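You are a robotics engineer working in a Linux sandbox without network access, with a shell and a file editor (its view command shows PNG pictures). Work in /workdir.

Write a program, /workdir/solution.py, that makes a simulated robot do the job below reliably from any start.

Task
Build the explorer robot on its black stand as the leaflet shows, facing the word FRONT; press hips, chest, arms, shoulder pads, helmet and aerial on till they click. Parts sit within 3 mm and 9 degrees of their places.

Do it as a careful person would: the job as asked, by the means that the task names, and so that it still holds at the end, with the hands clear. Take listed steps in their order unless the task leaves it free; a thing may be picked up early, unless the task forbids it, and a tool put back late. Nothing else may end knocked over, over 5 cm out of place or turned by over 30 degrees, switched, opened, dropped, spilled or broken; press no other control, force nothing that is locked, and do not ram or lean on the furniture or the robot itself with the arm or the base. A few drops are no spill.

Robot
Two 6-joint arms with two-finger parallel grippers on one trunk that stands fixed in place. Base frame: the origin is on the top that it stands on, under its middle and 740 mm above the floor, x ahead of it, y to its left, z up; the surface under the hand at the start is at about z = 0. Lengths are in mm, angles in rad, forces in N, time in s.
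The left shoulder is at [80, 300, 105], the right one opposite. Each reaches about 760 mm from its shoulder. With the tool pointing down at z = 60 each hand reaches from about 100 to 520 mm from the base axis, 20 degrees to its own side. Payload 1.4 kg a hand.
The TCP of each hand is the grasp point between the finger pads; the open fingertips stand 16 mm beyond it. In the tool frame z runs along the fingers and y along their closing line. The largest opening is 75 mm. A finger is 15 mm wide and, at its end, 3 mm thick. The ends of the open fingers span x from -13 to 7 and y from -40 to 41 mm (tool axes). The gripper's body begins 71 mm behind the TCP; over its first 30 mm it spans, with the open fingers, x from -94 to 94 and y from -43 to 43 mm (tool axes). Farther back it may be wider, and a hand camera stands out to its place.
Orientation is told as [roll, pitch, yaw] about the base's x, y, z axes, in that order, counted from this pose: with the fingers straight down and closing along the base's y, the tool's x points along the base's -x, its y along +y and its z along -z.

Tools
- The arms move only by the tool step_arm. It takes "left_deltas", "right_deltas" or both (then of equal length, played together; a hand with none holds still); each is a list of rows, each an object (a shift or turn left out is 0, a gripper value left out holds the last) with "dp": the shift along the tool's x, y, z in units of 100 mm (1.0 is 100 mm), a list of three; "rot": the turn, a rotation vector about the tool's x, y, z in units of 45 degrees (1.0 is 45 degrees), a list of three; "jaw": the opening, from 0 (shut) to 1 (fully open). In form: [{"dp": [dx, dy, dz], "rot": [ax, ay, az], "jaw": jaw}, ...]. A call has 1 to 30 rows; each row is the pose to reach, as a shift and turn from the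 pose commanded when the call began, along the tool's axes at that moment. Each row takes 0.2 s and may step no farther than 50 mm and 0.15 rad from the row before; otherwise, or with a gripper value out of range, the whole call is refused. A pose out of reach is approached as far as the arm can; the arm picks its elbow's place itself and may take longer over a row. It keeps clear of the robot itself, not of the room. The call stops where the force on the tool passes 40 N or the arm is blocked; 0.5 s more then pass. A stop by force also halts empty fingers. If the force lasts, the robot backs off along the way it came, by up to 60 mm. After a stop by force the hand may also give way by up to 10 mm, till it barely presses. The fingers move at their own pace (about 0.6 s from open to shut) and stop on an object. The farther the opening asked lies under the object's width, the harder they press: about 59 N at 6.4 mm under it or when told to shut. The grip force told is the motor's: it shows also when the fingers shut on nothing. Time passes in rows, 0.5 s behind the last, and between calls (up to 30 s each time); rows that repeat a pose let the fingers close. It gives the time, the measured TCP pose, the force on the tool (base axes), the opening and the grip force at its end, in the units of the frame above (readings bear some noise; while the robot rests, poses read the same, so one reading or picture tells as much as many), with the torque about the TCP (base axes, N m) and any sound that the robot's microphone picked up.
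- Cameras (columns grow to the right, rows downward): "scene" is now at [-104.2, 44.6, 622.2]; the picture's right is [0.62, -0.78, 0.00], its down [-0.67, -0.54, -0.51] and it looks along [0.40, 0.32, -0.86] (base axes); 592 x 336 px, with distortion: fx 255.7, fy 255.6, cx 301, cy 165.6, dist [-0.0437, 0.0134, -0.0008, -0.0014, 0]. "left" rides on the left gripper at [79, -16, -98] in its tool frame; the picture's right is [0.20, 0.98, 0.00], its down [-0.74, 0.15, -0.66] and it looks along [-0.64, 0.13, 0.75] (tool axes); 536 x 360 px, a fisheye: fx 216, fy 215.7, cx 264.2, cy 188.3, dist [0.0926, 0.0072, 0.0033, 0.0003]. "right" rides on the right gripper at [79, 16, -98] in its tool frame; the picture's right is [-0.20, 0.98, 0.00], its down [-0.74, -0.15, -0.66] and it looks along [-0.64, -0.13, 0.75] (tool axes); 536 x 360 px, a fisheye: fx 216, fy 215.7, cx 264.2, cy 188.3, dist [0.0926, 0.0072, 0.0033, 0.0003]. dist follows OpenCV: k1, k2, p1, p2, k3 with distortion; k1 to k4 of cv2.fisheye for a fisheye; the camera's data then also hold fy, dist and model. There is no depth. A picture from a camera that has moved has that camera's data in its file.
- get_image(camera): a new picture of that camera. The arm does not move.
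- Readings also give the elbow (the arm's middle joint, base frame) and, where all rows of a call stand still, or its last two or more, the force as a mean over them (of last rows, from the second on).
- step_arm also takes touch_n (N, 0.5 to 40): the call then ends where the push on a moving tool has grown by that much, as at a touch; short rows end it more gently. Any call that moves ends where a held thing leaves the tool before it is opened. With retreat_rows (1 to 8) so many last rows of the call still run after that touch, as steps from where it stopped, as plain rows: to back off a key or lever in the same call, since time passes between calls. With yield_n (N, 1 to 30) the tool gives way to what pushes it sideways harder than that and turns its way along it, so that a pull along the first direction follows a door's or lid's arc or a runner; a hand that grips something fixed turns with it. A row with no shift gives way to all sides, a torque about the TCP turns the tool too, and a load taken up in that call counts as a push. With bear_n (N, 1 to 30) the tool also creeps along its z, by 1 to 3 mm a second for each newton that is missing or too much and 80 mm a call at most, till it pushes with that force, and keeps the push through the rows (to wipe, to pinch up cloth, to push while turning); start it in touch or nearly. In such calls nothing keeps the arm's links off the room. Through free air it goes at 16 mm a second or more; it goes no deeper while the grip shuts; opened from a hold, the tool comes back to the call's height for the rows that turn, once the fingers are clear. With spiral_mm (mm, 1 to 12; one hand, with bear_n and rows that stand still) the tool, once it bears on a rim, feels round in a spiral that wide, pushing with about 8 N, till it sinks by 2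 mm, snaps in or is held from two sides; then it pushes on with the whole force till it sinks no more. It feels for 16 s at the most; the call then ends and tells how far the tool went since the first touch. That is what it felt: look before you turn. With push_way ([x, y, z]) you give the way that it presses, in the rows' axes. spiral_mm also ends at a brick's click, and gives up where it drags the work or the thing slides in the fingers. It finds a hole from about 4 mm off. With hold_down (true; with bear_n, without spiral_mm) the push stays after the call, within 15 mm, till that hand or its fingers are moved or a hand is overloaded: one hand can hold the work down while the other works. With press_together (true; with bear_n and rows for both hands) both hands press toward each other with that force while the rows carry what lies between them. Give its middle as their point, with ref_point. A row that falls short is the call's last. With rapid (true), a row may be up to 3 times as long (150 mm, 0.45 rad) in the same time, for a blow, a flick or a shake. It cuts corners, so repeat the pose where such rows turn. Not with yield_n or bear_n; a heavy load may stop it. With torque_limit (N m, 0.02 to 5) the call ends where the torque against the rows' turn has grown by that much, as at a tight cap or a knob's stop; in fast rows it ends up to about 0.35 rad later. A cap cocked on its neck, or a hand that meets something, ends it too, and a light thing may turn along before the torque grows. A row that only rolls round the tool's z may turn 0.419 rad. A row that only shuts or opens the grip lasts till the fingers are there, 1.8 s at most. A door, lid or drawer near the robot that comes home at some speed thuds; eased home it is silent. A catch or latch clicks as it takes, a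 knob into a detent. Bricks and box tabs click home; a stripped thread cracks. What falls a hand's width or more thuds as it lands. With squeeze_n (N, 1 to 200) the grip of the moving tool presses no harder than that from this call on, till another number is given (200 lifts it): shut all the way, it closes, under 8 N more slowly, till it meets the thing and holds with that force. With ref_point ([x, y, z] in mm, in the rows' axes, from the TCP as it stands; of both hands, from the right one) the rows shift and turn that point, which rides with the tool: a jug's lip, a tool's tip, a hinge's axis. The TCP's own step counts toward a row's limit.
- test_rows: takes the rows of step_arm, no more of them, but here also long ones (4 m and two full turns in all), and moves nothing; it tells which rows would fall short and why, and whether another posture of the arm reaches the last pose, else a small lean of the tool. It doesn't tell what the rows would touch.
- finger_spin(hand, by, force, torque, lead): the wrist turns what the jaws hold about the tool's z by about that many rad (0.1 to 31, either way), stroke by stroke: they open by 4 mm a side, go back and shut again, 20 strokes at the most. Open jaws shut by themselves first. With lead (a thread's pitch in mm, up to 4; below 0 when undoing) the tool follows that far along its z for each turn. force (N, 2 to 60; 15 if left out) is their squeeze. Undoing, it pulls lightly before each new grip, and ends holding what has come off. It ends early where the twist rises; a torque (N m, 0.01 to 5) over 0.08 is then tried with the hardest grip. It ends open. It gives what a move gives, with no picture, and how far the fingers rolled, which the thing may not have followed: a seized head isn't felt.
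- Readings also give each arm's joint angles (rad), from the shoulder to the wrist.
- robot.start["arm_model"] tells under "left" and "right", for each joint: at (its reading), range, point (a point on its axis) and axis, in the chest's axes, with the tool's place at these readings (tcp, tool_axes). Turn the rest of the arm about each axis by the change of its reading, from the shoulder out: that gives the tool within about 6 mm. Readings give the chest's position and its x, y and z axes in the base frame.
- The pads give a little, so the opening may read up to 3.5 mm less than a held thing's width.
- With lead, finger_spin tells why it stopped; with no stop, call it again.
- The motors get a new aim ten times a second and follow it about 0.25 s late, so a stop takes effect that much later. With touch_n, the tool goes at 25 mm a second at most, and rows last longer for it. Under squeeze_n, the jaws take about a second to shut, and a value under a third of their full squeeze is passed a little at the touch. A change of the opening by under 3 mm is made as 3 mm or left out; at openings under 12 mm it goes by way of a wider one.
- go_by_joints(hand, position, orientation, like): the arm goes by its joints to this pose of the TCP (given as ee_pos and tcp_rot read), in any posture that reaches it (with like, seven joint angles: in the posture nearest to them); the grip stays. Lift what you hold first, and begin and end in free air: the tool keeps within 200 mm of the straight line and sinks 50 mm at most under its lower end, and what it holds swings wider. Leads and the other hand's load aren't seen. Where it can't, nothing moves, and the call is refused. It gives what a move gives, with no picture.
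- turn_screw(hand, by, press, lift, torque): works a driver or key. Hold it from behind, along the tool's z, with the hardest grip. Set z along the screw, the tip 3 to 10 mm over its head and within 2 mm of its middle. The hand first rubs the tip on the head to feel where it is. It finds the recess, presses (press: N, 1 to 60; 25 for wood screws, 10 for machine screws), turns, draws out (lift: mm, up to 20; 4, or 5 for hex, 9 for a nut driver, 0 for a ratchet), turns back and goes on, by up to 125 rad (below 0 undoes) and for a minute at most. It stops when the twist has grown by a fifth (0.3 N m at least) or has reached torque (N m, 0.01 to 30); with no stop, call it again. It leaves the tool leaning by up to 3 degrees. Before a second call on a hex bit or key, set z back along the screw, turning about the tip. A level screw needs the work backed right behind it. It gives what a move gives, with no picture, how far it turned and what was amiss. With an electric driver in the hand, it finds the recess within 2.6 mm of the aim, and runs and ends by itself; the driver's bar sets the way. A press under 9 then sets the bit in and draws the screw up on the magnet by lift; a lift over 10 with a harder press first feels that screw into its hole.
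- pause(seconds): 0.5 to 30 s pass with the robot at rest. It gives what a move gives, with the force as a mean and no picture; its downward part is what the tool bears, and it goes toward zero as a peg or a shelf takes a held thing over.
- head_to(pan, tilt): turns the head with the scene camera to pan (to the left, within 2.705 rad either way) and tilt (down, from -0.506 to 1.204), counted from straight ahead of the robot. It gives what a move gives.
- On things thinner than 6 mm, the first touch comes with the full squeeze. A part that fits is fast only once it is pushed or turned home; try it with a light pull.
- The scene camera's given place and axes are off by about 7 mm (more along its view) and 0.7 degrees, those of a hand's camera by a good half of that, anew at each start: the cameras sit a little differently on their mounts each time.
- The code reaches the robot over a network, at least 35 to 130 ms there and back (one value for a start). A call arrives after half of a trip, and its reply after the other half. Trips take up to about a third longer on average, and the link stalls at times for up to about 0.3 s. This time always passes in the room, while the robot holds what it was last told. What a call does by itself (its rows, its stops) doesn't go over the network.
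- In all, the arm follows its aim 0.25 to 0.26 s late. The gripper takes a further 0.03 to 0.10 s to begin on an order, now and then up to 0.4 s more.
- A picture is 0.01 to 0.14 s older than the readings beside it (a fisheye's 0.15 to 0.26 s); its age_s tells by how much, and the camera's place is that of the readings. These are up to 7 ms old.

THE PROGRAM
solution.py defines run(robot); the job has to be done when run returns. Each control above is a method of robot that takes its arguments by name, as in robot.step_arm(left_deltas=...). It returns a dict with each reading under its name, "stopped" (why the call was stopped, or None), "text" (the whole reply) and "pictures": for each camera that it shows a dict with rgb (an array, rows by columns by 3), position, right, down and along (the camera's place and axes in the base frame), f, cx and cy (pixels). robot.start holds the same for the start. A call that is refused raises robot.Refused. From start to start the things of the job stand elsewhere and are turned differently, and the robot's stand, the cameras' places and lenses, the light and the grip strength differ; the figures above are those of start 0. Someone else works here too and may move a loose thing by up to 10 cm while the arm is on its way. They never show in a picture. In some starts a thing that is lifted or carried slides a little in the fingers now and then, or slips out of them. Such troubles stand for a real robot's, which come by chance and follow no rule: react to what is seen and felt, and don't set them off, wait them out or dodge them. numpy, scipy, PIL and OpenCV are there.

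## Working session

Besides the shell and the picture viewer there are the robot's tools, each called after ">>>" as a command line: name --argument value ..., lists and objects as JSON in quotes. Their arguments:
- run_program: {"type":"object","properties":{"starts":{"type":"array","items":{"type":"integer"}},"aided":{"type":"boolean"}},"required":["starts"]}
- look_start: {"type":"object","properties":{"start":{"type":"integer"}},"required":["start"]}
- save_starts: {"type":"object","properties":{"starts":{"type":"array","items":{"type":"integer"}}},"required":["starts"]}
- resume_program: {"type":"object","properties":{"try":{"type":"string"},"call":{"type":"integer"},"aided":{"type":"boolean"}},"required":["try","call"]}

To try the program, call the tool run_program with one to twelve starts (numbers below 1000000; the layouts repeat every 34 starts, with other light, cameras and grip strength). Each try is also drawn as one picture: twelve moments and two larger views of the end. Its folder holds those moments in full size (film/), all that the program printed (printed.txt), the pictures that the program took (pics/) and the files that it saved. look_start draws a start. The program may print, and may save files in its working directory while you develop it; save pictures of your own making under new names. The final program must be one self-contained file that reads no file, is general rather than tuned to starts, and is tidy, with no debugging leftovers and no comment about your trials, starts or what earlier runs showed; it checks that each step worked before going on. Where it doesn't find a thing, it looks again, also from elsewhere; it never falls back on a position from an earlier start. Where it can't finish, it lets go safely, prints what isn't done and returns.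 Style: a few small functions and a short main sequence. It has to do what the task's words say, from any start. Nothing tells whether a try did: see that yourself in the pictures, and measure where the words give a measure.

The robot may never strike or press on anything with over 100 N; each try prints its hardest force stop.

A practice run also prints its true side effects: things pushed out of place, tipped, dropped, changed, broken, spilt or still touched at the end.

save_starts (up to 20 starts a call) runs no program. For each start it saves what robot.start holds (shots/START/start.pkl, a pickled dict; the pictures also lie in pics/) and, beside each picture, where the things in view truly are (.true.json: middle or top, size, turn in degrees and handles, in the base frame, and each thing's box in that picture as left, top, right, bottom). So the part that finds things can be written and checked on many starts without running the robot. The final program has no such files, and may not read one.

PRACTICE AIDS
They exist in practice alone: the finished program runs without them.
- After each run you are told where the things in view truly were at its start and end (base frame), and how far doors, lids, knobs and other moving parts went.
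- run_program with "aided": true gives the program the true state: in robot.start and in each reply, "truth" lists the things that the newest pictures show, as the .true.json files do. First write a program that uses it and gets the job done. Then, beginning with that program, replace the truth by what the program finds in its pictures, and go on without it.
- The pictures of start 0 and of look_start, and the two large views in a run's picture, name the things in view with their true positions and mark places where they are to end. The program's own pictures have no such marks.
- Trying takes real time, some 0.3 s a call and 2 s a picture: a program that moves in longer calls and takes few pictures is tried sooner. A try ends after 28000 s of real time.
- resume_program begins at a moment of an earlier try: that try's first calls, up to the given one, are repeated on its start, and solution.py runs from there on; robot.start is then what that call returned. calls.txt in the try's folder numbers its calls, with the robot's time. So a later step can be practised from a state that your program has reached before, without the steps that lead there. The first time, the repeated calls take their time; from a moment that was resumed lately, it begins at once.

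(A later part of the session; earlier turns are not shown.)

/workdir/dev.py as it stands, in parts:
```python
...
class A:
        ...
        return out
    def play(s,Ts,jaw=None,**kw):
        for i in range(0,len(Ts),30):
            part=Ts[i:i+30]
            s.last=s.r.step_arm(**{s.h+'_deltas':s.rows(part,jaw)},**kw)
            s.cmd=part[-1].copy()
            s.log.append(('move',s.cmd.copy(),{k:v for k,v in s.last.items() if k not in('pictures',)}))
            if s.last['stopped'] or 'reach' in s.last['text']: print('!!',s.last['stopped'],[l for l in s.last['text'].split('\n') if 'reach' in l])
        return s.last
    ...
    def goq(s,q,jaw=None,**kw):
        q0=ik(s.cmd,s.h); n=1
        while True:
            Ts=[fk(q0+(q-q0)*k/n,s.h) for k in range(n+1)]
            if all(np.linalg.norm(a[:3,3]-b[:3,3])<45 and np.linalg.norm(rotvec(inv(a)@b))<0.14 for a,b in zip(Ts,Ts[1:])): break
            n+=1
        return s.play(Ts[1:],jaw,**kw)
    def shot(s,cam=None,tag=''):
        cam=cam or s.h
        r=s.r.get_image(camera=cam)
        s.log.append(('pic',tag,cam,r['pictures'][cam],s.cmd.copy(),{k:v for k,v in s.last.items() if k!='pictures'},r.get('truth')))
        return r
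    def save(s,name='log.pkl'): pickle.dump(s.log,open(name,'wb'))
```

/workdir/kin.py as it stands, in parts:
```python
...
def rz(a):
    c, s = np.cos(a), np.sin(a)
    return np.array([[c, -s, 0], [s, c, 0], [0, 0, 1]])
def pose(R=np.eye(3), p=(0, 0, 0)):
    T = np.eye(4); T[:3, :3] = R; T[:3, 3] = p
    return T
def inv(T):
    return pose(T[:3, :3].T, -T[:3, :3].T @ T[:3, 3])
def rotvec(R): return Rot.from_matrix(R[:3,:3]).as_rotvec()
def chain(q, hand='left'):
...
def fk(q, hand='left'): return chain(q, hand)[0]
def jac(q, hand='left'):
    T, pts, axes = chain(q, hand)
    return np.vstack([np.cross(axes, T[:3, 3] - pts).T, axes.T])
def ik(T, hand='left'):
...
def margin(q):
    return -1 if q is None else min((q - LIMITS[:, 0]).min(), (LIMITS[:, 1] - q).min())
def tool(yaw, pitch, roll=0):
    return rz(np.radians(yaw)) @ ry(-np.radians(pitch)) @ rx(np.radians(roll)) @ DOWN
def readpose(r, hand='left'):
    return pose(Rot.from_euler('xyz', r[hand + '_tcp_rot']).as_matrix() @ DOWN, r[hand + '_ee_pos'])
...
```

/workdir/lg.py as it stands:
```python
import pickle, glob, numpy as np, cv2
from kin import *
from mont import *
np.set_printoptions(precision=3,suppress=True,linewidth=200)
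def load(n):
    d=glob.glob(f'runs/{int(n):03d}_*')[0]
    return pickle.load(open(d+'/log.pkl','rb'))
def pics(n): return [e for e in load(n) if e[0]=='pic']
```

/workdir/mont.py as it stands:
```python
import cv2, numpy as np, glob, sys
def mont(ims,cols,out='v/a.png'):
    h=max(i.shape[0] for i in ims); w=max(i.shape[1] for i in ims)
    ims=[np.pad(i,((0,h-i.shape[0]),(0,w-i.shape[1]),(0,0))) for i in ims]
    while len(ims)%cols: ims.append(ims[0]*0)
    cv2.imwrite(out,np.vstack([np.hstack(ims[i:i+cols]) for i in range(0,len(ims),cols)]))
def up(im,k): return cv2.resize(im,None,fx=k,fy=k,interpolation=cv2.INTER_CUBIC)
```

View /workdir/v/a.png

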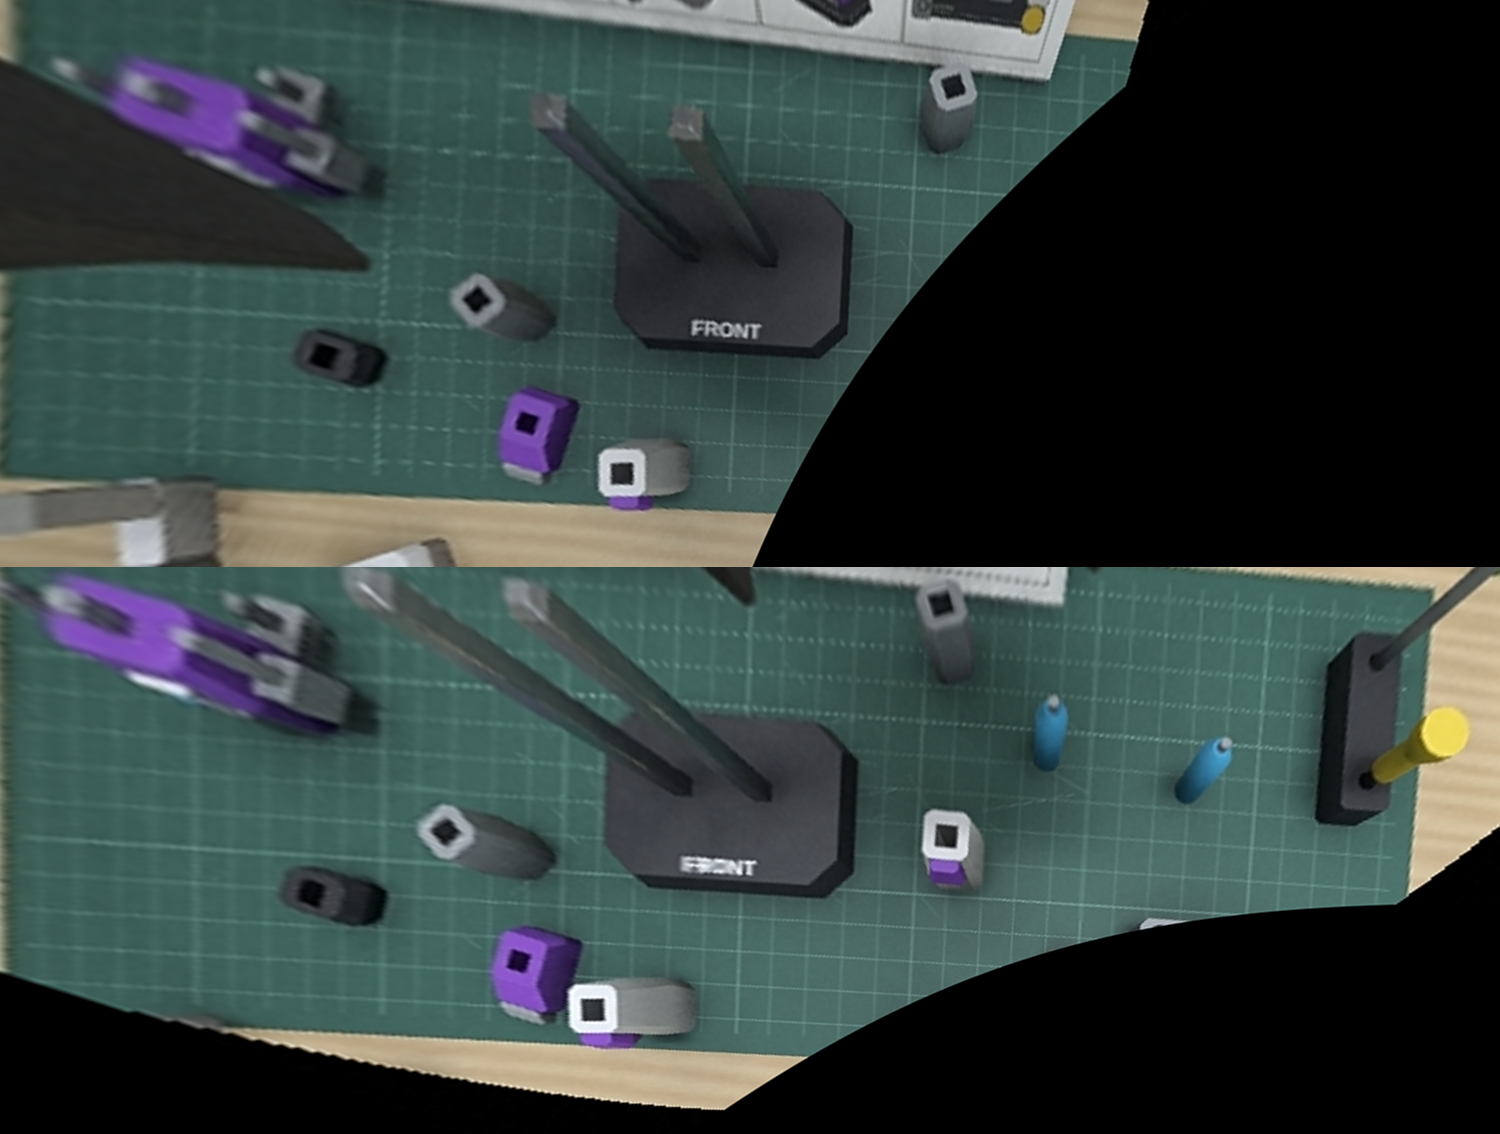

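```bash
cd /workdir; cat > cam.py <<'E'
import numpy as np, cv2
from kin import *
GRID = 20.0
class Picture:
    def __init__(self, data):
        self.rgb = data["rgb"].astype(np.float32)
        self.focal = np.array([data["f"], data["fy"]]); self.centre = np.array([data["cx"], data["cy"]])
        self.dist = np.array(data["dist"], float); self.fisheye = data["model"] == "fisheye"
        axes = np.array([data["right"], data["down"], data["along"]], float).T
        u, _, vt = np.linalg.svd(axes)
        self.told = pose(u @ vt, data["position"]); self.pose = self.told.copy()
    def pixels(self, v):
        k = self.dist
        if self.fisheye:
            r = np.hypot(v[..., 0], v[..., 1]) + 1e-9
            a = np.arctan2(r, v[..., 2]); a2 = a * a
            n = v[..., :2] * (a * (1 + a2 * (k[0] + a2 * (k[1] + a2 * (k[2] + a2 * k[3])))) / r)[..., None]
        else:
            z = np.maximum(v[..., 2], 1e-3)
            x, y = v[..., 0] / z, v[..., 1] / z; r2 = np.minimum(x * x + y * y, 4)
            g = 1 + r2 * (k[0] + r2 * (k[1] + r2 * k[4]))
            n = np.stack([x * g + 2 * k[2] * x * y + k[3] * (r2 + 2 * x * x), y * g + k[2] * (r2 + 2 * y * y) + 2 * k[3] * x * y], -1)
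        return n * self.focal + self.centre
    def project(self, P, T=None):
        T = self.pose if T is None else T
        return self.pixels((P - T[:3, 3]) @ T[:3, :3])
    def rays(self, uv):
        n = (np.asarray(uv, float) - self.centre) / self.focal; k = self.dist
        if self.fisheye:
            d = np.hypot(n[..., 0], n[..., 1]) + 1e-9; a = np.minimum(d, 1.5)
            for _ in range(5):
                a2 = a * a
                a = a - (a * (1 + a2 * (k[0] + a2 * (k[1] + a2 * (k[2] + a2 * k[3])))) - d) / (1 + a2 * (3 * k[0] + a2 * (5 * k[1] + a2 * (7 * k[2] + 9 * a2 * k[3]))))
            return np.concatenate([n * (np.sin(a) / d)[..., None], np.cos(a)[..., None]], -1)
        v = np.concatenate([n, np.ones(n.shape[:-1] + (1,))], -1)
        for _ in range(8):
            v[..., :2] += (np.asarray(uv) - self.pixels(v)) / self.focal
        return v / np.linalg.norm(v, axis=-1, keepdims=True)
    def on_level(self, uv, z=0.0):
        d = self.rays(uv) @ self.pose[:3, :3].T
        return self.pose[:3, 3] + d * ((z - self.pose[2, 3]) / np.minimum(d[..., 2:], -1e-6))
def sample(im, uv):
    sh = uv.shape[:-1]
    m = np.ascontiguousarray(uv.reshape(-1, 1, 2) if len(sh) != 2 else uv, np.float32)
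    return cv2.remap(im, m, None, cv2.INTER_LINEAR, borderMode=cv2.BORDER_REPLICATE).reshape(sh + im.shape[2:])
def matmask(pic):
    L = np.log(cv2.GaussianBlur(pic.rgb, (0, 0), 1.2) + 6)
    gr, bg = L[..., 1] - L[..., 0], L[..., 2] - L[..., 1]
    return ((gr > 0.16) & (bg > -0.45) & (bg < 0.03)).astype(np.uint8)
def ridges(pic):
    """unit rays of points on the grid lines and normals of planes through line and camera"""
    mask = cv2.erode(matmask(pic), np.ones((5, 5), np.uint8))
    g = np.log(cv2.GaussianBlur(pic.rgb @ np.float32([.3, .4, .3]), (0, 0), 1.1) + 6)
    d = lambda im, x, y: cv2.Sobel(im, cv2.CV_32F, x, y, ksize=3) / (8 if x + y == 1 else 4)
    gx, gy, xx, yy, xy = d(g, 1, 0), d(g, 0, 1), d(g, 2, 0), d(g, 0, 2), d(g, 1, 1)
    a, b = (cv2.GaussianBlur(t, (0, 0), 0.7) for t in ((xx - yy) / 2, xy))
    lam = (xx + yy) / 2 - np.hypot(a, b)
    y, x = np.nonzero((mask > 0) & (lam < -0.004) & (np.hypot(a, b) > -0.3 * lam))
    w = -lam * (lam < 0) * mask
    a2, b2 = (cv2.GaussianBlur(t * w, (0, 0), 2.0)[y, x] for t in (a, b))
    ang = 0.5 * np.arctan2(-b2, -a2); n = np.stack([np.cos(ang), np.sin(ang)], 1)
    t = -(gx[y, x] * n[:, 0] + gy[y, x] * n[:, 1]) / lam[y, x]
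    ok = np.abs(t) < 0.55
    uv = (np.stack([x, y], 1) + n * t[:, None])[ok]; n = n[ok]
    r = pic.rays(uv); m = np.cross(r, pic.rays(uv + n[:, ::-1] * [1, -1]))
    return r, m / np.linalg.norm(m, axis=1, keepdims=True), -lam[y, x][ok], uv
def turn(w): return Rot.from_rotvec(w).as_matrix()
def level(R, r, m, w):
    for s in (0.2, 0.12, 0.08, 0.05, 0.05, 0.04, 0.04):
        M = m @ R.T; ax = (np.abs(M[:, 1]) < np.abs(M[:, 0])).astype(int)
        e = M[np.arange(len(M)), ax]; J = np.cross(M, np.eye(3)[ax])
        W = w / (1 + (e / s) ** 2) ** 2 * ((r @ R[2]) < -0.15)
        R = turn(-np.linalg.solve(J.T * W @ J + 1e-3 * np.eye(3), J.T * W @ e)) @ R
    return R
def gridterms(T, r, m):
    D = r @ T[:3, :3].T; M = m @ T[:3, :3].T; i = np.arange(len(r))
    ax = (np.abs(M[:, 0]) < np.abs(M[:, 1])).astype(int)   # coordinate that is constant along the line
    h = T[2, 3]; s = -h / np.minimum(D[:, 2], -1e-3)
    off = D[i, ax] * s; c = T[ax, 3] + off
    e = (c + GRID / 2) % GRID - GRID / 2
    N = np.eye(3)[ax] * h + np.outer(off, [0, 0, 1]); rho = np.hypot(h, off); N /= rho[:, None]
    k = 216 / s
    res = e * h / rho * k; gap = GRID * h / rho * k
    J = np.hstack([N * k[:, None], np.cross(D, N) * 216])
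    ok = (D[:, 2] < -0.1) & (gap > 5) & (np.abs(M[i, 1 - ax]) < 0.2)
    return res, J, gap, ok, c, ax
def shifted(T, d): return pose(turn(d[3:]) @ T[:3, :3], T[:3, 3] + d[:3])
def gridfit(T, r, m, w, scales=(3, 2, 2, 1.2, 1.2, 0.7, 0.7, 0.5, 0.5)):
    for s in scales:
        res, J, gap, ok, c, ax = gridterms(T, r, m)
        W = w * ok * (gap > 4 * s) / (1 + (res / s) ** 2) ** 2
        H = J.T * W @ J
        T = shifted(T, -np.linalg.solve(H + np.diag([.1] * 3 + [3000] * 3), J.T * W @ res))
    res, J, gap, ok, c, ax = gridterms(T, r, m)
    return T, H, float((w * ok * (np.abs(res) < 0.7)).sum()), float((w*ok).sum())
def gridpose(pic, T, wide=True):
    r, m, w, uv = ridges(pic); w = np.minimum(w / 0.015, 1)
    if len(r) < 100: return None
    R = level(T[:3, :3], r, m, w); best = None
    for tilt in ([0,0,0],[.015,0,0],[-.015,0,0],[0,.015,0],[0,-.015,0]):
        T1 = pose(turn(tilt)@R, T[:3, 3]); res, J, gap, ok, c, ax = gridterms(T1, r, m)
        ok &= gap > 9
        hs = np.arange(-25, 25.1, 1.0) + T[2, 3]; off = (c - T[ax, 3]) / T[2, 3]
        Z = np.array([np.exp(2j * np.pi / GRID * (T[a, 3] + np.outer(hs, off[ok & (ax == a)]))) @ w[ok & (ax == a)] for a in (0, 1)])
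        k = np.abs(Z).sum(0).argmax()
        T1[:3, 3] = [*(T[:2, 3] - np.angle(Z[:, k]) * GRID / 2 / np.pi), hs[k]]
        out = gridfit(T1, r, m, w)
        if best is None or out[2] > best[2]: best = out
    return best
E
cat > t1.py <<'E'
from lg import *
from cam import *
import time
M=pose(rz(np.radians(-135)),[429,250,0])
out=[]
for i,e in enumerate(pics(6)):
    p=Picture(e[3]); t=time.time(); T0=inv(M)@p.told
    o=gridpose(p,T0)
    if o is None: print(i,None); continue
    T,H,sc,tot=o
    sd=np.sqrt(np.diag(np.linalg.inv(H+1e-6*np.eye(6))))*0.5
    if i%2==0: print(i,(T[:3,3]-T0[:3,3]).round(1),np.degrees(rotvec(T[:3,:3]@T0[:3,:3].T)).round(1),int(sc),int(tot),sd[:3].round(2),round(time.time()-t,2))
    out.append((i,T,sc,tot))
pickle.dump(out,open('g6.pkl','wb'))
E
python3 t1.py
```

```text
0 [-0.5  5.4  0.9] [-1.2  0.2  0.4] 1045 1168 [0.21 0.28 0.22] 0.05
2 [20.6  2.7 -0.7] [-1.1  0.   0.7] 863 944 [0.34 0.28 0.35] 0.04
4 [-0.1  3.7 -3.1] [-1.4  1.1 -0.2] 2703 3086 [0.07 0.1  0.08] 0.08
6 [ 3.1  3.3 -0.9] [-1.5  0.9  0.6] 512 578 [0.36 0.21 0.4 ] 0.03
8 [3.7 6.8 0.6] [-1.3  1.4  0.6] 1618 1833 [0.06 0.05 0.06] 0.07
10 [ 1.3  5.8 -2.9] [-1.3  1.5 -0.3] 3125 3538 [0.07 0.1  0.06] 0.11
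12 [ 3.5  0.8 -1.2] [-1.9  0.9 -0.1] 215 269 [0.61 0.49 0.61] 0.03
14 [6.9 4.3 2.1] [-0.1  3.2 -0.6] 3151 3454 [0.06 0.08 0.06] 0.11
16 [-0.6  6.9 -1.9] [ 0.7  2.1 -0. ] 1995 2305 [0.07 0.06 0.06] 0.08
18 [-13.9   6.7   1.6] [-0.6  2.5  0.5] 1478 1836 [0.07 0.05 0.08] 0.07
20 [-0.8  4.   2.6] [-0.6  1.7  0.7] 885 1010 [0.1  0.13 0.17] 0.06
22 [6.5 5.  1.8] [-0.7  2.9 -1. ] 2344 2641 [0.07 0.06 0.08] 0.09
24 [-16.8   6.   -4.4] [-0.7  2.  -1. ] 4137 4427 [0.06 0.07 0.05] 0.12
26 [5.3 4.7 0.8] [-0.4  3.1 -0.1] 1828 2052 [0.08 0.05 0.08] 0.07
28 [-13.8 -13.5  -4.9] [ 0.4  2.7 -0.9] 3728 4149 [0.05 0.07 0.04] 0.13
30 [4.4 5.  0.1] [-0.4  2.9  0.2] 1600 1870 [0.07 0.05 0.08] 0.1
32 [8.4 5.6 0.8] [0.5 3.  0.5] 1604 1754 [0.13 0.11 0.1 ] 0.09
34 [-11.1 -14.2  -6.1] [ 1.3  2.8 -0.4] 987 1066 [0.19 0.41 0.23] 0.07
36 [ 3.3  8.3 -3.3] [ 1.4  2.1 -0. ] 1852 2230 [0.06 0.07 0.09] 0.11
38 [21.8  2.5 -3.3] [-1.   0.4  0.7] 284 334 [0.92 0.5  0.81] 0.04
40 [-0.5  1.2 -2.3] [-1.7  0.2 -0.1] 1470 1608 [0.18 0.14 0.29] 0.08
42 [ -0.1 -18.    1.8] [-1.   1.   0.3] 1054 1169 [0.11 0.19 0.15] 0.07
44 [ 1.7  2.  -0.4] [-1.4  0.1  1. ] 504 568 [0.37 0.36 0.37] 0.05
46 [ -2.7 -18.4   0.4] [-1.  -0.4  0.5] 677 733 [0.51 0.32 0.47] 0.06
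```

```bash
cd /workdir; cat > t2.py <<'E'
from lg import *
from cam import *
from scipy.optimize import least_squares
M=pose(rz(np.radians(-135)),[429,250,0])
P=pics(6); L=load(6)
G=[g for g in pickle.load(open('g6.pkl','rb')) if g[2]>450]
D=[]
for i,T,sc,tot in G:
    e=P[i]; p=Picture(e[3]); T0=inv(M)@p.told
    T=T.copy(); T[:2,3]-=20*np.round((T[:2,3]-T0[:2,3]-[3,4])/20)
    Tt=readpose(e[5]); q=ik(Tt); mount=inv(Tt)@p.told
    D.append((q,T,mount,ik(e[4])-q))
mount=D[0][2]; print(mount, np.std([d[2][:3,3] for d in D],0))
def grav(q):
    T,pts,ax=chain(q)
    coms=[(0.5*(pts[1]+pts[2]),1.2,1),(0.5*(pts[2]+pts[3]),1.0,2),(pts[4],0.5,3),((T@[-40,0,-110,1])[:3],0.8,5)]
    tau=np.zeros(6)
    for c,m,k in coms:
        for j in range(k+1): tau[j]+=np.cross(c-pts[j],[0,0,-9.81e-3*m])@ax[j]
    return tau
def fit(mode):
    def model(x,d):
        q=d[0]; g=grav(q); dq=x[:6].copy()
        if 'g' in mode: dq+=x[15:21]*g*0.1
        if 'b' in mode: dq+=x[21:27]*np.tanh(d[3]/0.004)*.2
        if 's' in mode: dq+=x[27:33]*(q-[0,.5,1.3,.8,1.57,0])
        if 'G' in mode: dq+=x[33:39]*np.tanh(g/0.05)*.3
        return pose(rz(x[8]*.3),[x[6]*200,x[7]*200,0])@inv(M)@fk(q+dq)@mount@pose(turn(x[9:12]*.3),x[12:15]*100)
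    def res(x):
        o=[]
        for d in D:
            T=model(x,d); o+=[*(T[:3,3]-d[1][:3,3]),*(rotvec(T[:3,:3]@d[1][:3,:3].T)*200)]
        return np.r_[o,x/0.03*.5]
    s=least_squares(res,np.zeros(39)); r=s.fun[:-39].reshape(-1,6)
    print(mode,r.std(0).round(2)); print(s.x[:6],s.x[6:8]*200,s.x[8]*.3,s.x[9:12]*.3,s.x[12:15]*100,'\n g',s.x[15:21]*.1,'b',s.x[21:27]*.2,'s',s.x[27:33],'G',s.x[33:]*.3); return r
for m in ('','g','gb','gs','gG','gbsG'): r=fit(m)
print(grav(D[5][0]))
E
python3 t2.py
```

```text
[[  0.203  -0.738  -0.643  77.565]
 [  0.979   0.153   0.133 -15.724]
 [ -0.     -0.657   0.754 -97.069]
 [  0.      0.      0.      1.   ]] [0.658 0.663 0.544]
 [0.84 0.73 1.28 0.93 1.82 0.6 ]
[ 0.01  -0.003  0.006 -0.016  0.037 -0.007] [4.074 0.675] 0.0021188771423022402 [0.007 0.001 0.004] [-1.708  0.36   3.555] 
 g [0. 0. 0. 0. 0. 0.] b [0. 0. 0. 0. 0. 0.] s [0. 0. 0. 0. 0. 0.] G [0. 0. 0. 0. 0. 0.]
g [0.81 0.75 1.3  0.96 1.71 0.61]
[ 0.01  -0.005 -0.007 -0.016  0.037 -0.007] [3.964 0.579] 0.002001774693020461 [0.008 0.    0.003] [-1.861 -0.277  3.904] 
 g [-0.     0.     0.002  0.005 -0.002 -0.   ] b [0. 0. 0. 0. 0. 0.] s [0. 0. 0. 0. 0. 0.] G [0. 0. 0. 0. 0. 0.]
gb [0.87 0.8  1.25 0.8  1.61 0.62]
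[ 0.011 -0.005 -0.009 -0.016  0.036 -0.007] [4.046 0.617] 0.0020397320321515716 [0.007 0.    0.004] [-1.836 -0.297  4.014] 
 g [-0.     0.     0.003  0.005 -0.004 -0.   ] b [-0.002 -0.001 -0.    -0.    -0.004 -0.001] s [0. 0. 0. 0. 0. 0.] G [0. 0. 0. 0. 0. 0.]
gs [0.78 0.66 1.27 0.96 1.65 0.63]
[ 0.01  -0.008 -0.003 -0.017  0.038 -0.007] [3.547 1.414] 0.0021992532714860957 [0.01  0.    0.003] [-1.766 -0.681  3.448] 
 g [ 0.     0.     0.002  0.005 -0.    -0.   ] b [-0.  0. -0.  0.  0. -0.] s [ 0.004  0.002  0.001 -0.001  0.005 -0.002] G [0. 0. 0. 0. 0. 0.]
gG [0.82 0.76 1.3  0.95 1.69 0.64]
[ 0.01  -0.005 -0.007 -0.017  0.038 -0.007] [3.981 0.549] 0.0019966174557056716 [0.008 0.    0.003] [-1.863 -0.233  3.822] 
 g [ 0.     0.     0.002  0.005  0.    -0.   ] b [0. 0. 0. 0. 0. 0.] s [ 0. -0. -0. -0.  0.  0.] G [ 0.    -0.    -0.001 -0.    -0.001 -0.013]
gbsG [0.84 0.73 1.2  0.78 1.52 0.68]
[ 0.01  -0.009 -0.004 -0.015  0.037 -0.007] [3.575 1.56 ] 0.0022864573491834833 [0.01  0.    0.003] [-1.744 -0.788  3.519] 
 g [ 0.     0.001  0.002  0.005 -0.001 -0.   ] b [-0.001 -0.001 -0.    -0.    -0.004 -0.001] s [ 0.005  0.002  0.002 -0.002  0.004 -0.001] G [ 0.    -0.001 -0.    -0.001 -0.002 -0.007]
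[ 0.     6.305  4.479  0.057  0.124 -0.   ]
```

```bash
cd /workdir; python3 - <<'E'
import re
s=open('t2.py').read()
s=s.replace("Tt=readpose(e[5]); q=ik(Tt); mount=inv(Tt)@p.told","import pickle; st=pickle.load(open('shots/1/start.pkl','rb')); mount=inv(readpose(st))@Picture(st['pictures']['left']).told; q=ik(p.told@inv(mount)); print((p.told@inv(mount)-readpose(e[5]))[:3,3].round(1),end='')")
open('t2.py','w').write(s)
E
python3 t2.py; python3 -c "
from lg import *
from cam import *
for s in (0,1,2,3,4):
    st=pickle.load(open(f'shots/{s}/start.pkl','rb')); print([(inv(readpose(st,h))@Picture(st['pictures'][h]).told)[:3,3].round(1) for h in ('left','right')],[st['pictures']['left'][k] for k in ('f','cx','cy')],st['pictures']['scene']['f'],st['pictures']['scene']['position'])
"
```

```text
[ 0.5  0.1 -0.7][ 0.6  0.3 -1. ][ 0.8 -0.4 -1.1][ 0.2  0.6 -1.1][ 0.2 -0.3 -0.5][ 0.3  1.5 -0.5][ 0.3  0.4 -1.1][ 0.2 -0.1 -0.3][ 0.1  0.7 -1.2][ 0.8 -0.1 -1. ][ 0.3  0.1 -0.7][ 0.4  1.5 -0.3][-0.   0.3 -0.3][ 0.9  2.  -0.6][ 0.3  1.6 -1.1][ 0.6  0.1 -1.1][ 0.1  1.  -0.4][ 0.3  1.3 -0.8][ 0.1  0.9 -0.2][ 1.3 -0.4 -1.3][-0.2  0.5 -0.5][ 0.6  1.9 -1.1][ 0.1  1.  -1. ][-0.2  0.5 -0.4][ 1.5  1.7 -0.9][ 0.5  1.2 -1.4][ 0.4  0.3 -1. ][-0.   1.1 -0.5][ 1.5  2.  -0.7][ 0.5  1.7 -1.4][-0.   1.4 -0.1][ 0.8  1.5 -1.2][ 0.1  0.7 -1.3][ 0.1  1.5 -0.7][ 0.8  1.5 -1.3][ 0.4  0.7 -1.1][ 0.4  1.6 -0.4][ 1.5 -0.4 -1. ][ 0.4 -0.6 -0.3][ 0.4  0.3 -0.9][ 1.3 -0.4 -1. ][ 0.7 -0.1 -1.1][ 0.2 -0.1 -1.3][ 1.5 -0.2 -0.9][ 0.7 -0.3 -1.1][ 0.1  0.8 -0.1][[  0.204  -0.738  -0.643  77.269]
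 [  0.979   0.154   0.134 -15.806]
 [ -0.001  -0.657   0.754 -97.917]
 [  0.      0.      0.      1.   ]] [0. 0. 0.]
 [0.84 0.74 1.25 0.9  1.78 0.6 ]
[ 0.011 -0.003  0.006 -0.015  0.036 -0.008] [5.276 0.136] 0.00260775402799363 [0.007 0.001 0.004] [-1.436  0.647  4.934] 
 g [0. 0. 0. 0. 0. 0.] b [0. 0. 0. 0. 0. 0.] s [0. 0. 0. 0. 0. 0.] G [0. 0. 0. 0. 0. 0.]
g [0.81 0.75 1.26 0.93 1.65 0.6 ]
[ 0.011 -0.005 -0.008 -0.015  0.037 -0.007] [5.158 0.051] 0.0024912355873380966 [0.008 0.    0.003] [-1.593 -0.017  5.302] 
 g [ 0.     0.     0.002  0.006 -0.001 -0.   ] b [0. 0. 0. 0. 0. 0.] s [0. 0. 0. 0. 0. 0.] G [0. 0. 0. 0. 0. 0.]
gb [0.85 0.78 1.22 0.8  1.57 0.62]
[ 0.011 -0.005 -0.009 -0.015  0.036 -0.007] [5.25  0.078] 0.002514989817713112 [0.007 0.001 0.003] [-1.558  0.     5.446] 
 g [ 0.     0.     0.003  0.006 -0.004 -0.   ] b [-0.002 -0.001 -0.    -0.    -0.003 -0.   ] s [0. 0. 0. 0. 0. 0.] G [0. 0. 0. 0. 0. 0.]
gs [0.77 0.66 1.23 0.93 1.59 0.62]
[ 0.01  -0.01  -0.002 -0.015  0.037 -0.007] [4.728 0.926] 0.002701039451124014 [0.01  0.    0.003] [-1.487 -0.444  4.848] 
 g [ 0.     0.001  0.001  0.005 -0.    -0.   ] b [ 0. -0.  0. -0. -0. -0.] s [ 0.004  0.001  0.001 -0.002  0.005 -0.002] G [0. 0. 0. 0. 0. 0.]
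gG [0.82 0.76 1.26 0.92 1.64 0.63]
[ 0.011 -0.005 -0.007 -0.015  0.037 -0.007] [5.175 0.024] 0.0024873886213647636 [0.008 0.    0.003] [-1.589  0.014  5.226] 
 g [ 0.     0.     0.002  0.006  0.    -0.   ] b [ 0. -0. -0.  0.  0.  0.] s [-0.  0. -0.  0. -0.  0.] G [-0.    -0.    -0.001 -0.001 -0.001 -0.012]
gbsG [0.82 0.71 1.17 0.78 1.48 0.68]
[ 0.01  -0.009 -0.003 -0.013  0.036 -0.008] [4.777 1.029] 0.002766063454348534 [0.01  0.    0.003] [-1.449 -0.536  4.953] 
 g [ 0.     0.001  0.001  0.005 -0.001 -0.   ] b [-0.001 -0.001 -0.    -0.    -0.004 -0.001] s [ 0.005  0.002  0.002 -0.002  0.004 -0.001] G [ 0.    -0.001 -0.    -0.001 -0.002 -0.006]
[ 0.     6.327  4.476  0.056  0.125 -0.   ]
[array([ 79.8, -15.3, -97.9]), array([ 79.3,  17.4, -97.6])] [216.0, 264.2, 188.3] 255.7 [-104.2   44.6  622.2]
[array([ 77.3, -15.8, -97.9]), array([ 78. ,  16. , -97.6])] [216.0, 264.2, 188.3] 239.9 [-86.2  24.5 629.1]
[array([ 77.9, -15.2, -97.7]), array([ 78. ,  16.7, -97.6])] [216.0, 264.2, 188.3] 217.9 [-88.5  15.4 623.9]
[array([ 78.9, -17.7, -97.7]), array([ 78.9,  15.8, -98. ])] [216.0, 264.2, 188.3] 235.5 [-88.2  40.2 634.9]
[array([ 79.9, -16.7, -97.6]), array([ 79.4,  16.5, -97.6])] [216.0, 264.2, 188.3] 262.7 [-93.1  35.7 626.8]
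```

```bash
cd /workdir; cat > t3.py <<'E'
from lg import *
from cam import *
import cam
from scipy.optimize import least_squares
P=pics(6); G=[g for g in pickle.load(open('g6.pkl','rb')) if g[2]>1400]
data=[]
for i,T,sc,tot in G:
    p=Picture(P[i][3]); r,m,w,uv=ridges(p); w=np.minimum(w/.015,1)
    res,J,gap,ok,c,ax=gridterms(T,r,m); k=ok&(np.abs(res)<1)&(gap>8)
    data.append((p,T,uv[k],m[k],w[k]))
def f(x):
    o=[]
    for p,T,uv,m,w in data:
        p.focal=np.array([216+x[0],215.7+x[1]]); p.centre=np.array([264.2+x[2],188.3+x[3]]); p.dist=np.array([0.0926+x[4]*.01,0.0072+x[5]*.01,.0033,.0003])
        r=p.rays(uv); T1=T
        for _ in range(2):
            res,J,gap,ok,c,ax=gridterms(T1,r,m); d=-np.linalg.solve(J.T*w@J,J.T*w@res); T1=shifted(T1,d)
        o.append((res+J@d)*np.sqrt(w))
    return np.concatenate(o)
print(f(np.zeros(6)).std()); s=least_squares(f,np.zeros(6),diff_step=None,x_scale=1,max_nfev=6); print(s.x,s.fun.std())
E
python3 t3.py
cat > solution.py <<'E'
import sys; sys.path.insert(0,'/workdir')
from dev import *
def run(robot):
    a=A(robot)
    rng=np.random.default_rng(0)
    a.goq(ik(pose(tool(0,30),[420,330,190])))
    for k in range(60):
        while True:
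            T=pose(tool(rng.uniform(-70,60),rng.uniform(5,40),rng.uniform(-10,10)),[rng.uniform(300,600),0,rng.uniform(150,190)]); T[1,3]=T[0,3]-130+rng.uniform(-20,60)
            if margin(ik(T))>0.05: break
        if k>=30:
            T=pose(tool(-45,30),[429,250,170]); a.goq(ik(T)+rng.choice([-1,1],6)*0.05)
        a.goq(ik(T)); r0=a.last; a.last=robot.pause(seconds=0.5)
        r=a.shot(); 
        if k%6==0: print(readpose(r0)[:3,3],a.pose()[:3,3],(inv(a.pose())@pose(np.eye(3),r['pictures']['left']['position']))[:3,3])
    a.save()
E
```

```text
0.3003674314670718
[ 0.122  0.024 -1.244 -0.922 -0.317  0.146] 0.297306458702015
```

>>> run_program --starts '[0]' --aided true

```text
start 0: the program ran to its end; ended at 178 s after 212 calls; force stops 0; side effects: none; picture: runs/008_start0/film.png
truly, at the start (base frame, mm): purple boot middle [432.0, 398.0, 8.0], turned -150.0 degrees; white shin middle [371.0, 360.0, 22.0], turned -132.0 degrees; grey thigh middle [486.0, 357.0, 18.0], turned 178.0 degrees; purple boot middle [256.0, 282.0, 8.0], turned -158.0 degrees; white shin middle [322.0, 179.0, 22.0], turned -136.0 degrees; grey thigh middle [411.0, 103.0, 18.0], turned -113.0 degrees; black waist middle [532.0, 445.0, 8.0], turned -150.0 degrees; blue air tank middle [335.0, 97.0, 23.0], turned -137.0 degrees; blue air tank middle [266.0, 46.0, 23.0], turned -163.0 degrees; grey backpack middle [200.0, 112.0, 11.0], turned -136.0 degrees; flag middle [236.0, -78.0, 47.0], turned -135.0 degrees; yellow lantern middle [202.0, -21.0, 33.0], turned -135.0 degrees; white hip block middle [426.0, 515.0, 25.0], turned -114.0 degrees; purple chest middle [637.0, 381.0, 29.0], turned -147.0 degrees; white arm middle [512.0, 569.0,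 38.0], turned -129.0 degrees; white arm middle [96.0, 132.0, 38.0], turned -163.0 degrees
truly, at the end (base frame, mm): purple boot middle [432.0, 398.0, 8.0], turned -150.0 degrees; white shin middle [371.0, 360.0, 22.0], turned -132.0 degrees; grey thigh middle [486.0, 357.0, 18.0], turned 178.0 degrees; purple boot middle [256.0, 282.0, 8.0], turned -158.0 degrees; white shin middle [322.0, 179.0, 22.0], turned -136.0 degrees; grey thigh middle [411.0, 103.0, 18.0], turned -113.0 degrees; black waist middle [532.0, 445.0, 8.0], turned -150.0 degrees; blue air tank middle [335.0, 97.0, 23.0], turned -137.0 degrees; blue air tank middle [266.0, 46.0, 23.0], turned -163.0 degrees; grey backpack middle [200.0, 112.0, 11.0], turned -136.0 degrees; flag middle [236.0, -78.0, 47.0], turned -135.0 degrees; yellow lantern middle [202.0, -21.0, 33.0], turned -135.0 degrees; white hip block middle [426.0, 515.0, 25.0], turned -114.0 degrees; purple chest middle [637.0, 381.0, 29.0], turned -147.0 degrees; white arm middle [96.0, 132.0, 38.0], turned -163.0 degrees; orange shoulder pad middle [173.0, 228.0, 8.0], turned -147.0 degrees
[313.9 230.3 184.5] [311.4 229.4 183.8] [ 79.766 -15.01  -98.123]
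[419.5 351.8 171.5] [420.6 352.8 172.1] [ 79.735 -16.004 -98.823]
[470.  336.3 160.7] [467.7 337.4 160.7] [ 79.862 -15.776 -98.261]
[354.5 221.5 175.3] [356.4 221.3 174.8] [ 78.98  -14.44  -97.496]
[397.5 267.5 179.9] [398.  267.4 179.5] [ 79.647 -15.151 -98.012]
[419.6 245.6 168.5] [421.3 246.8 168.8] [ 80.107 -17.032 -98.451]
[428.7 254.6 163.7] [429.9 253.9 165. ] [ 79.751 -16.807 -98.606]
[421.8 249.1 157.7] [423.  249.8 159.2] [ 80.082 -16.609 -98.577]
[426.  251.4 177.9] [426.5 250.5 176.6] [ 79.839 -16.45  -98.41 ]
[429.7 248.3 155.7] [429.7 249.1 158.5] [ 80.282 -16.523 -98.586]
```

```bash
cd /workdir; cat > t4.py <<'E'
from lg import *
from cam import *
import sys
from scipy.optimize import least_squares
M=pose(rz(np.radians(-135)),[429,250,0])
P=pics(8); D=[]
mount=np.mean([inv(readpose(e[5]))@Picture(e[3]).told for e in P],0)
for i,e in enumerate(P):
    p=Picture(e[3]); T0=inv(M)@p.told
    T,H,sc,tot=gridpose(p,T0)
    if i==0: off=T[:2,3]-T0[:2,3]; print(off)
    T[:2,3]-=20*np.round((T[:2,3]-T0[:2,3]-off)/20)
    q=ik(readpose(e[5])); q2=ik(p.told@inv(mount))
    if sc>600: D.append((q,T,mount,ik(e[4])-q,q2,i))
print(len(D))
exec(open('t2.py').read().split('mount=D[0][2]')[1].split('\n',1)[1].split("for m in")[0])
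for m in ('','gb','gbs'): r=fit(m)
print(r[-12:].round(1))
print(np.array([d[4]-d[0] for d in D[-12:]])*1000); print(np.array([d[3] for d in D[-12:]])*1000)
D=[(d[4],)+d[1:] for d in D]
for m in ('','gb'): r=fit(m)
a=np.array([cv2.cvtColor(e[3]['rgb'],cv2.COLOR_RGB2GRAY) for e in P])
mont([up(cv2.cvtColor(x[130:200,170:350].astype(np.uint8),cv2.COLOR_GRAY2BGR),4) for x in (a.max(0),a.mean(0))],2)
E
python3 t4.py
```

```text
[-2.587  3.08 ]
60
 [0.64 0.55 0.64 0.52 0.68 0.47]
[-0.008 -0.008  0.02   0.026 -0.023  0.049] [-9.291  5.43 ] -0.0027413906167400802 [-0.004  0.008 -0.001] [ 0.995 -1.164 -0.24 ] 
 g [0. 0. 0. 0. 0. 0.] b [0. 0. 0. 0. 0. 0.] s [0. 0. 0. 0. 0. 0.] G [0. 0. 0. 0. 0. 0.]
gb [0.4  0.32 0.52 0.49 0.63 0.24]
[-0.006 -0.008  0.027  0.023 -0.023  0.05 ] [-9.155  4.831] -0.0031137289794733263 [-0.004  0.008 -0.   ] [ 1.048 -1.093 -0.527] 
 g [-0.     0.    -0.002  0.005 -0.001 -0.   ] b [-0.003 -0.002 -0.    -0.    -0.001 -0.001] s [0. 0. 0. 0. 0. 0.] G [0. 0. 0. 0. 0. 0.]
gbs [0.41 0.32 0.53 0.51 0.58 0.24]
[-0.005 -0.005  0.021  0.02  -0.023  0.051] [-9.453  4.65 ] -0.0034988187627761846 [-0.003  0.009  0.   ] [ 1.046 -0.851 -0.752] 
 g [ 0.    -0.    -0.     0.005 -0.    -0.   ] b [-0.003 -0.002 -0.    -0.001 -0.001 -0.001] s [ 0.002  0.001 -0.004  0.002  0.003 -0.   ] G [0. 0. 0. 0. 0. 0.]
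[[ 0.  -0.2  0.3 -0.3 -0.3  0.2]
 [ 0.2 -0.1  0.3 -0.2 -0.2  0.2]
 [-0.   0.   0.4 -0.3  0.  -0. ]
 [ 0.  -0.   0.3  0.1 -0.2 -0.1]
 [-0.   0.1  0.3  0.  -0.1 -0.1]
 [ 0.   0.2  0.3 -0.1  0.2  0.2]
 [ 0.4  0.4  0.2 -0.1 -0.1 -0.2]
 [ 0.1 -0.   0.2  0.  -0.  -0.1]
 [-0.4 -0.5  0.4  0.2 -0.2  0.4]
 [ 0.  -0.2 -0.   0.2 -0.4 -0.1]
 [ 0.5 -0.   0.   0.   0.1  0.2]
 [-0.6 -0.4  0.2  0.1 -0.   0.4]]
[[ 0.73  -2.563  2.613 -2.339  0.221  0.872]
 [ 0.875 -2.34   2.583 -0.672 -0.144  0.3  ]
 [ 0.61  -2.789  4.007 -2.267  0.013  1.218]
 [ 1.303 -4.204  5.183 -1.805  0.832  1.112]
 [ 1.803 -3.098  3.476 -1.315  1.515  2.352]
 [ 0.475 -2.602  3.215 -0.387 -0.506 -0.546]
 [-0.188 -2.988  3.52  -1.042 -0.471  0.165]
 [-0.028 -1.545  2.743 -0.622  0.129  0.637]
 [ 0.559 -2.849  4.62  -2.636  1.619  0.979]
 [ 0.965 -3.265  3.201 -1.303  0.897  1.262]
 [ 0.762 -0.303 -0.429  0.853 -0.024  0.372]
 [ 1.651 -3.039  3.2   -1.53   1.536  1.423]]
[[ -3.92   13.648   9.753 -13.825 -12.795  -9.476]
 [  4.162 -17.318   8.236  -8.009  11.374   9.018]
 [ -4.449 -20.597  -8.973 -18.362 -11.975 -10.25 ]
 [ -4.415  14.179   9.721 -15.602   6.934   6.834]
 [  4.684 -20.304  -8.575   8.755  10.054  13.074]
 [  3.354 -20.7   -10.82  -10.429 -11.994   9.907]
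 [  1.802 -19.666 -18.455  15.184   7.717  -7.725]
 [  4.343 -23.843 -10.538 -14.19   11.989 -10.515]
 [  1.282   5.264  11.56   14.724  -6.722  -6.485]
 [ -4.977  11.348  14.644  12.945   7.103 -12.886]
 [  5.057 -15.107 -18.157  16.051   9.956   7.214]
 [ -0.446  12.088 -17.217 -15.267  -8.857  15.575]]
 [0.6  0.56 0.66 0.5  0.63 0.47]
[-0.008 -0.008  0.019  0.028 -0.023  0.048] [-9.799  6.914] -0.002366520816539898 [-0.004  0.008 -0.001] [ 1.448 -1.697 -1.271] 
 g [0. 0. 0. 0. 0. 0.] b [0. 0. 0. 0. 0. 0.] s [0. 0. 0. 0. 0. 0.] G [0. 0. 0. 0. 0. 0.]
gb [0.36 0.31 0.54 0.46 0.59 0.24]
[-0.006 -0.007  0.022  0.025 -0.023  0.049] [-9.663  6.329] -0.0027288277787909537 [-0.005  0.008 -0.001] [ 1.503 -1.663 -1.538] 
 g [-0.     0.    -0.001  0.005 -0.001  0.   ] b [-0.003 -0.001 -0.    -0.    -0.001 -0.001] s [0. 0. 0. 0. 0. 0.] G [0. 0. 0. 0. 0. 0.]
```

```bash
cd /workdir
cat > solution.py <<'E'
import sys; sys.path.insert(0,'/workdir')
from dev import *
def run(robot):
    a=A(robot)
    rng=np.random.default_rng(0)
    q0=ik(pose(tool(-45,30),[429,250,190])); a.goq(q0)
    band=np.array([.005,.017,.012,.014,.011,.011])
    def trial(name,f,n=8):
        E=[]
        for k in range(n):
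            q=q0+rng.normal(0,.003,6)
            a.goq(q0+rng.choice([-1,1],6)*0.03)
            a.play([fk(x) for x in f(q)]); E.append(ik(a.pose())-q)
        E=np.array(E); print(name,'mean',(E.mean(0)*1000).round(1),'sd',(E.std(0)*1000).round(1),'tcp sd',(E@jac(q0)[:3].T).std(0).round(2))
    d=np.array([1,1,-1,1,1,1])*band
    trial('ramp3',lambda q:[q-2.5*d,q-2.5*d,q-1.5*d,q-.7*d,q,q,q])
    trial('ramp8',lambda q:[q-2.5*d,q-2.5*d]+[q-2.5*d*(1-k/8) for k in range(1,9)]+[q,q])
    trial('step',lambda q:[q-2.5*d,q-2.5*d,q-2.5*d,q,q,q])
    trial('dither1',lambda q:[q+(-1)**k*d*(3.5-2.5*k/10) for k in range(11)]+[q,q])
    trial('dither2',lambda q:[q+(-1)**(k//2)*d*(2.4-1.6*k/20) for k in range(20)]+[q,q])
    trial('dither1long',lambda q:[q+(-1)**k*d*(3.5-2.5*k/24) for k in range(25)]+[q,q])
    a.goq(q0)
    for amp in (1.3,1.6,2.0,2.5,3.0):
        out=[]
        for sg in (1,1,1,-1,-1,-1):
            q=ik(a.pose()); a.play([fk(q+sg*amp*band),fk(q+sg*band*.3),fk(q+sg*band*.3)]); out.append((ik(a.pose())-q)*1000)
        print(amp,np.array(out).T.round(0).astype(int).tolist())
    b=A(robot,'right')
    a.goq(ik(pose(tool(-20,15),[330,130,170])))
    b.goq(ik(pose(tool(75,55),[330,0,230])))
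    for jaw in (1,0.5,0):
        a.play([a.cmd]*5,jaw=jaw); a.shot(); b.shot()
    for yaw in (-60,-100,30):
        a.goq(ik(pose(tool(yaw,15),[330,130,170])),jaw=1);a.play([a.cmd]*3); a.shot(); b.shot()
    a.log+=b.log
    a.save()
E
```

```text
(no output)
```

>>> run_program --starts '[0]' --aided true

```text
start 0: the program crashed; ended at 4 s after 4 calls; force stops 0; side effects: none; picture: runs/009_start0/film.png
truly, at the start (base frame, mm): purple boot middle [432.0, 398.0, 8.0], turned -150.0 degrees; white shin middle [371.0, 360.0, 22.0], turned -132.0 degrees; grey thigh middle [486.0, 357.0, 18.0], turned 178.0 degrees; purple boot middle [256.0, 282.0, 8.0], turned -158.0 degrees; white shin middle [322.0, 179.0, 22.0], turned -136.0 degrees; grey thigh middle [411.0, 103.0, 18.0], turned -113.0 degrees; black waist middle [532.0, 445.0, 8.0], turned -150.0 degrees; blue air tank middle [335.0, 97.0, 23.0], turned -137.0 degrees; blue air tank middle [266.0, 46.0, 23.0], turned -163.0 degrees; grey backpack middle [200.0, 112.0, 11.0], turned -136.0 degrees; flag middle [236.0, -78.0, 47.0], turned -135.0 degrees; yellow lantern middle [202.0, -21.0, 33.0], turned -135.0 degrees; white hip block middle [426.0, 515.0, 25.0], turned -114.0 degrees; purple chest middle [637.0, 381.0, 29.0], turned -147.0 degrees; white arm middle [512.0, 569.0, 38.0], turned -129.0 degrees; white arm middle [96.0, 132.0, 38.0], turned -163.0 degrees
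truly, at the end (base frame, mm): purple boot middle [432.0, 398.0, 8.0], turned -150.0 degrees; white shin middle [371.0, 360.0, 22.0], turned -132.0 degrees; grey thigh middle [486.0, 357.0, 18.0], turned 178.0 degrees; purple boot middle [256.0, 282.0, 8.0], turned -158.0 degrees; white shin middle [322.0, 179.0, 22.0], turned -136.0 degrees; grey thigh middle [411.0, 103.0, 18.0], turned -113.0 degrees; black waist middle [532.0, 445.0, 8.0], turned -150.0 degrees; blue air tank middle [335.0, 97.0, 23.0], turned -137.0 degrees; blue air tank middle [266.0, 46.0, 23.0], turned -163.0 degrees; grey backpack middle [200.0, 112.0, 11.0], turned -136.0 degrees; flag middle [236.0, -78.0, 47.0], turned -135.0 degrees; yellow lantern middle [202.0, -21.0, 33.0], turned -135.0 degrees; white hip block middle [426.0, 515.0, 25.0], turned -114.0 degrees; purple chest middle [637.0, 381.0, 29.0], turned -147.0 degrees; white arm middle [512.0, 569.0, 38.0], turned -129.0 degrees; white arm middle [96.0, 132.0, 38.0], turned -163.0 degrees
Traceback (most recent call last):
  File "solution.py", line 16, in run
    trial('ramp3',lambda q:[q-2.5*d,q-2.5*d,q-1.5*d,q-.7*d,q,q,q])
    ~~~~~^^^^^^^^^^^^^^^^^^^^^^^^^^^^^^^^^^^^^^^^^^^^^^^^^^^^^^^^^
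  File "solution.py", line 13, in trial
    a.play([fk(x) for x in f(q)]); E.append(ik(a.pose())-q)
    ~~~~~~^^^^^^^^^^^^^^^^^^^^^^^
  File "/workdir/dev.py", line 27, in play
    s.last=s.r.step_arm(**{s.h+'_deltas':s.rows(part,jaw)},**kw)
           ~~~~~~~~~~~~^^^^^^^^^^^^^^^^^^^^^^^^^^^^^^^^^^^^^^^^^
Refused: row 1 steps farther than a row can; nothing moved
```

```bash
cd /workdir; python3 - <<'E'
s=open('dev.py').read()
s=s.replace("    def play(s,Ts,jaw=None,**kw):\n","""    def play(s,Ts,jaw=None,**kw):
        out=[]; prev=s.cmd
        for T in Ts:
            D=inv(prev)@T; w=rotvec(D); n=int(max(1,np.ceil(np.linalg.norm(D[:3,3])/49),np.ceil(np.linalg.norm(w)/.147)))
            out+=[prev@pose(Rot.from_rotvec(w*k/n).as_matrix(),D[:3,3]*k/n) for k in range(1,n+1)]; prev=T
        Ts=out
""")
open('dev.py','w').write(s)
E
```

```text
(no output)
```

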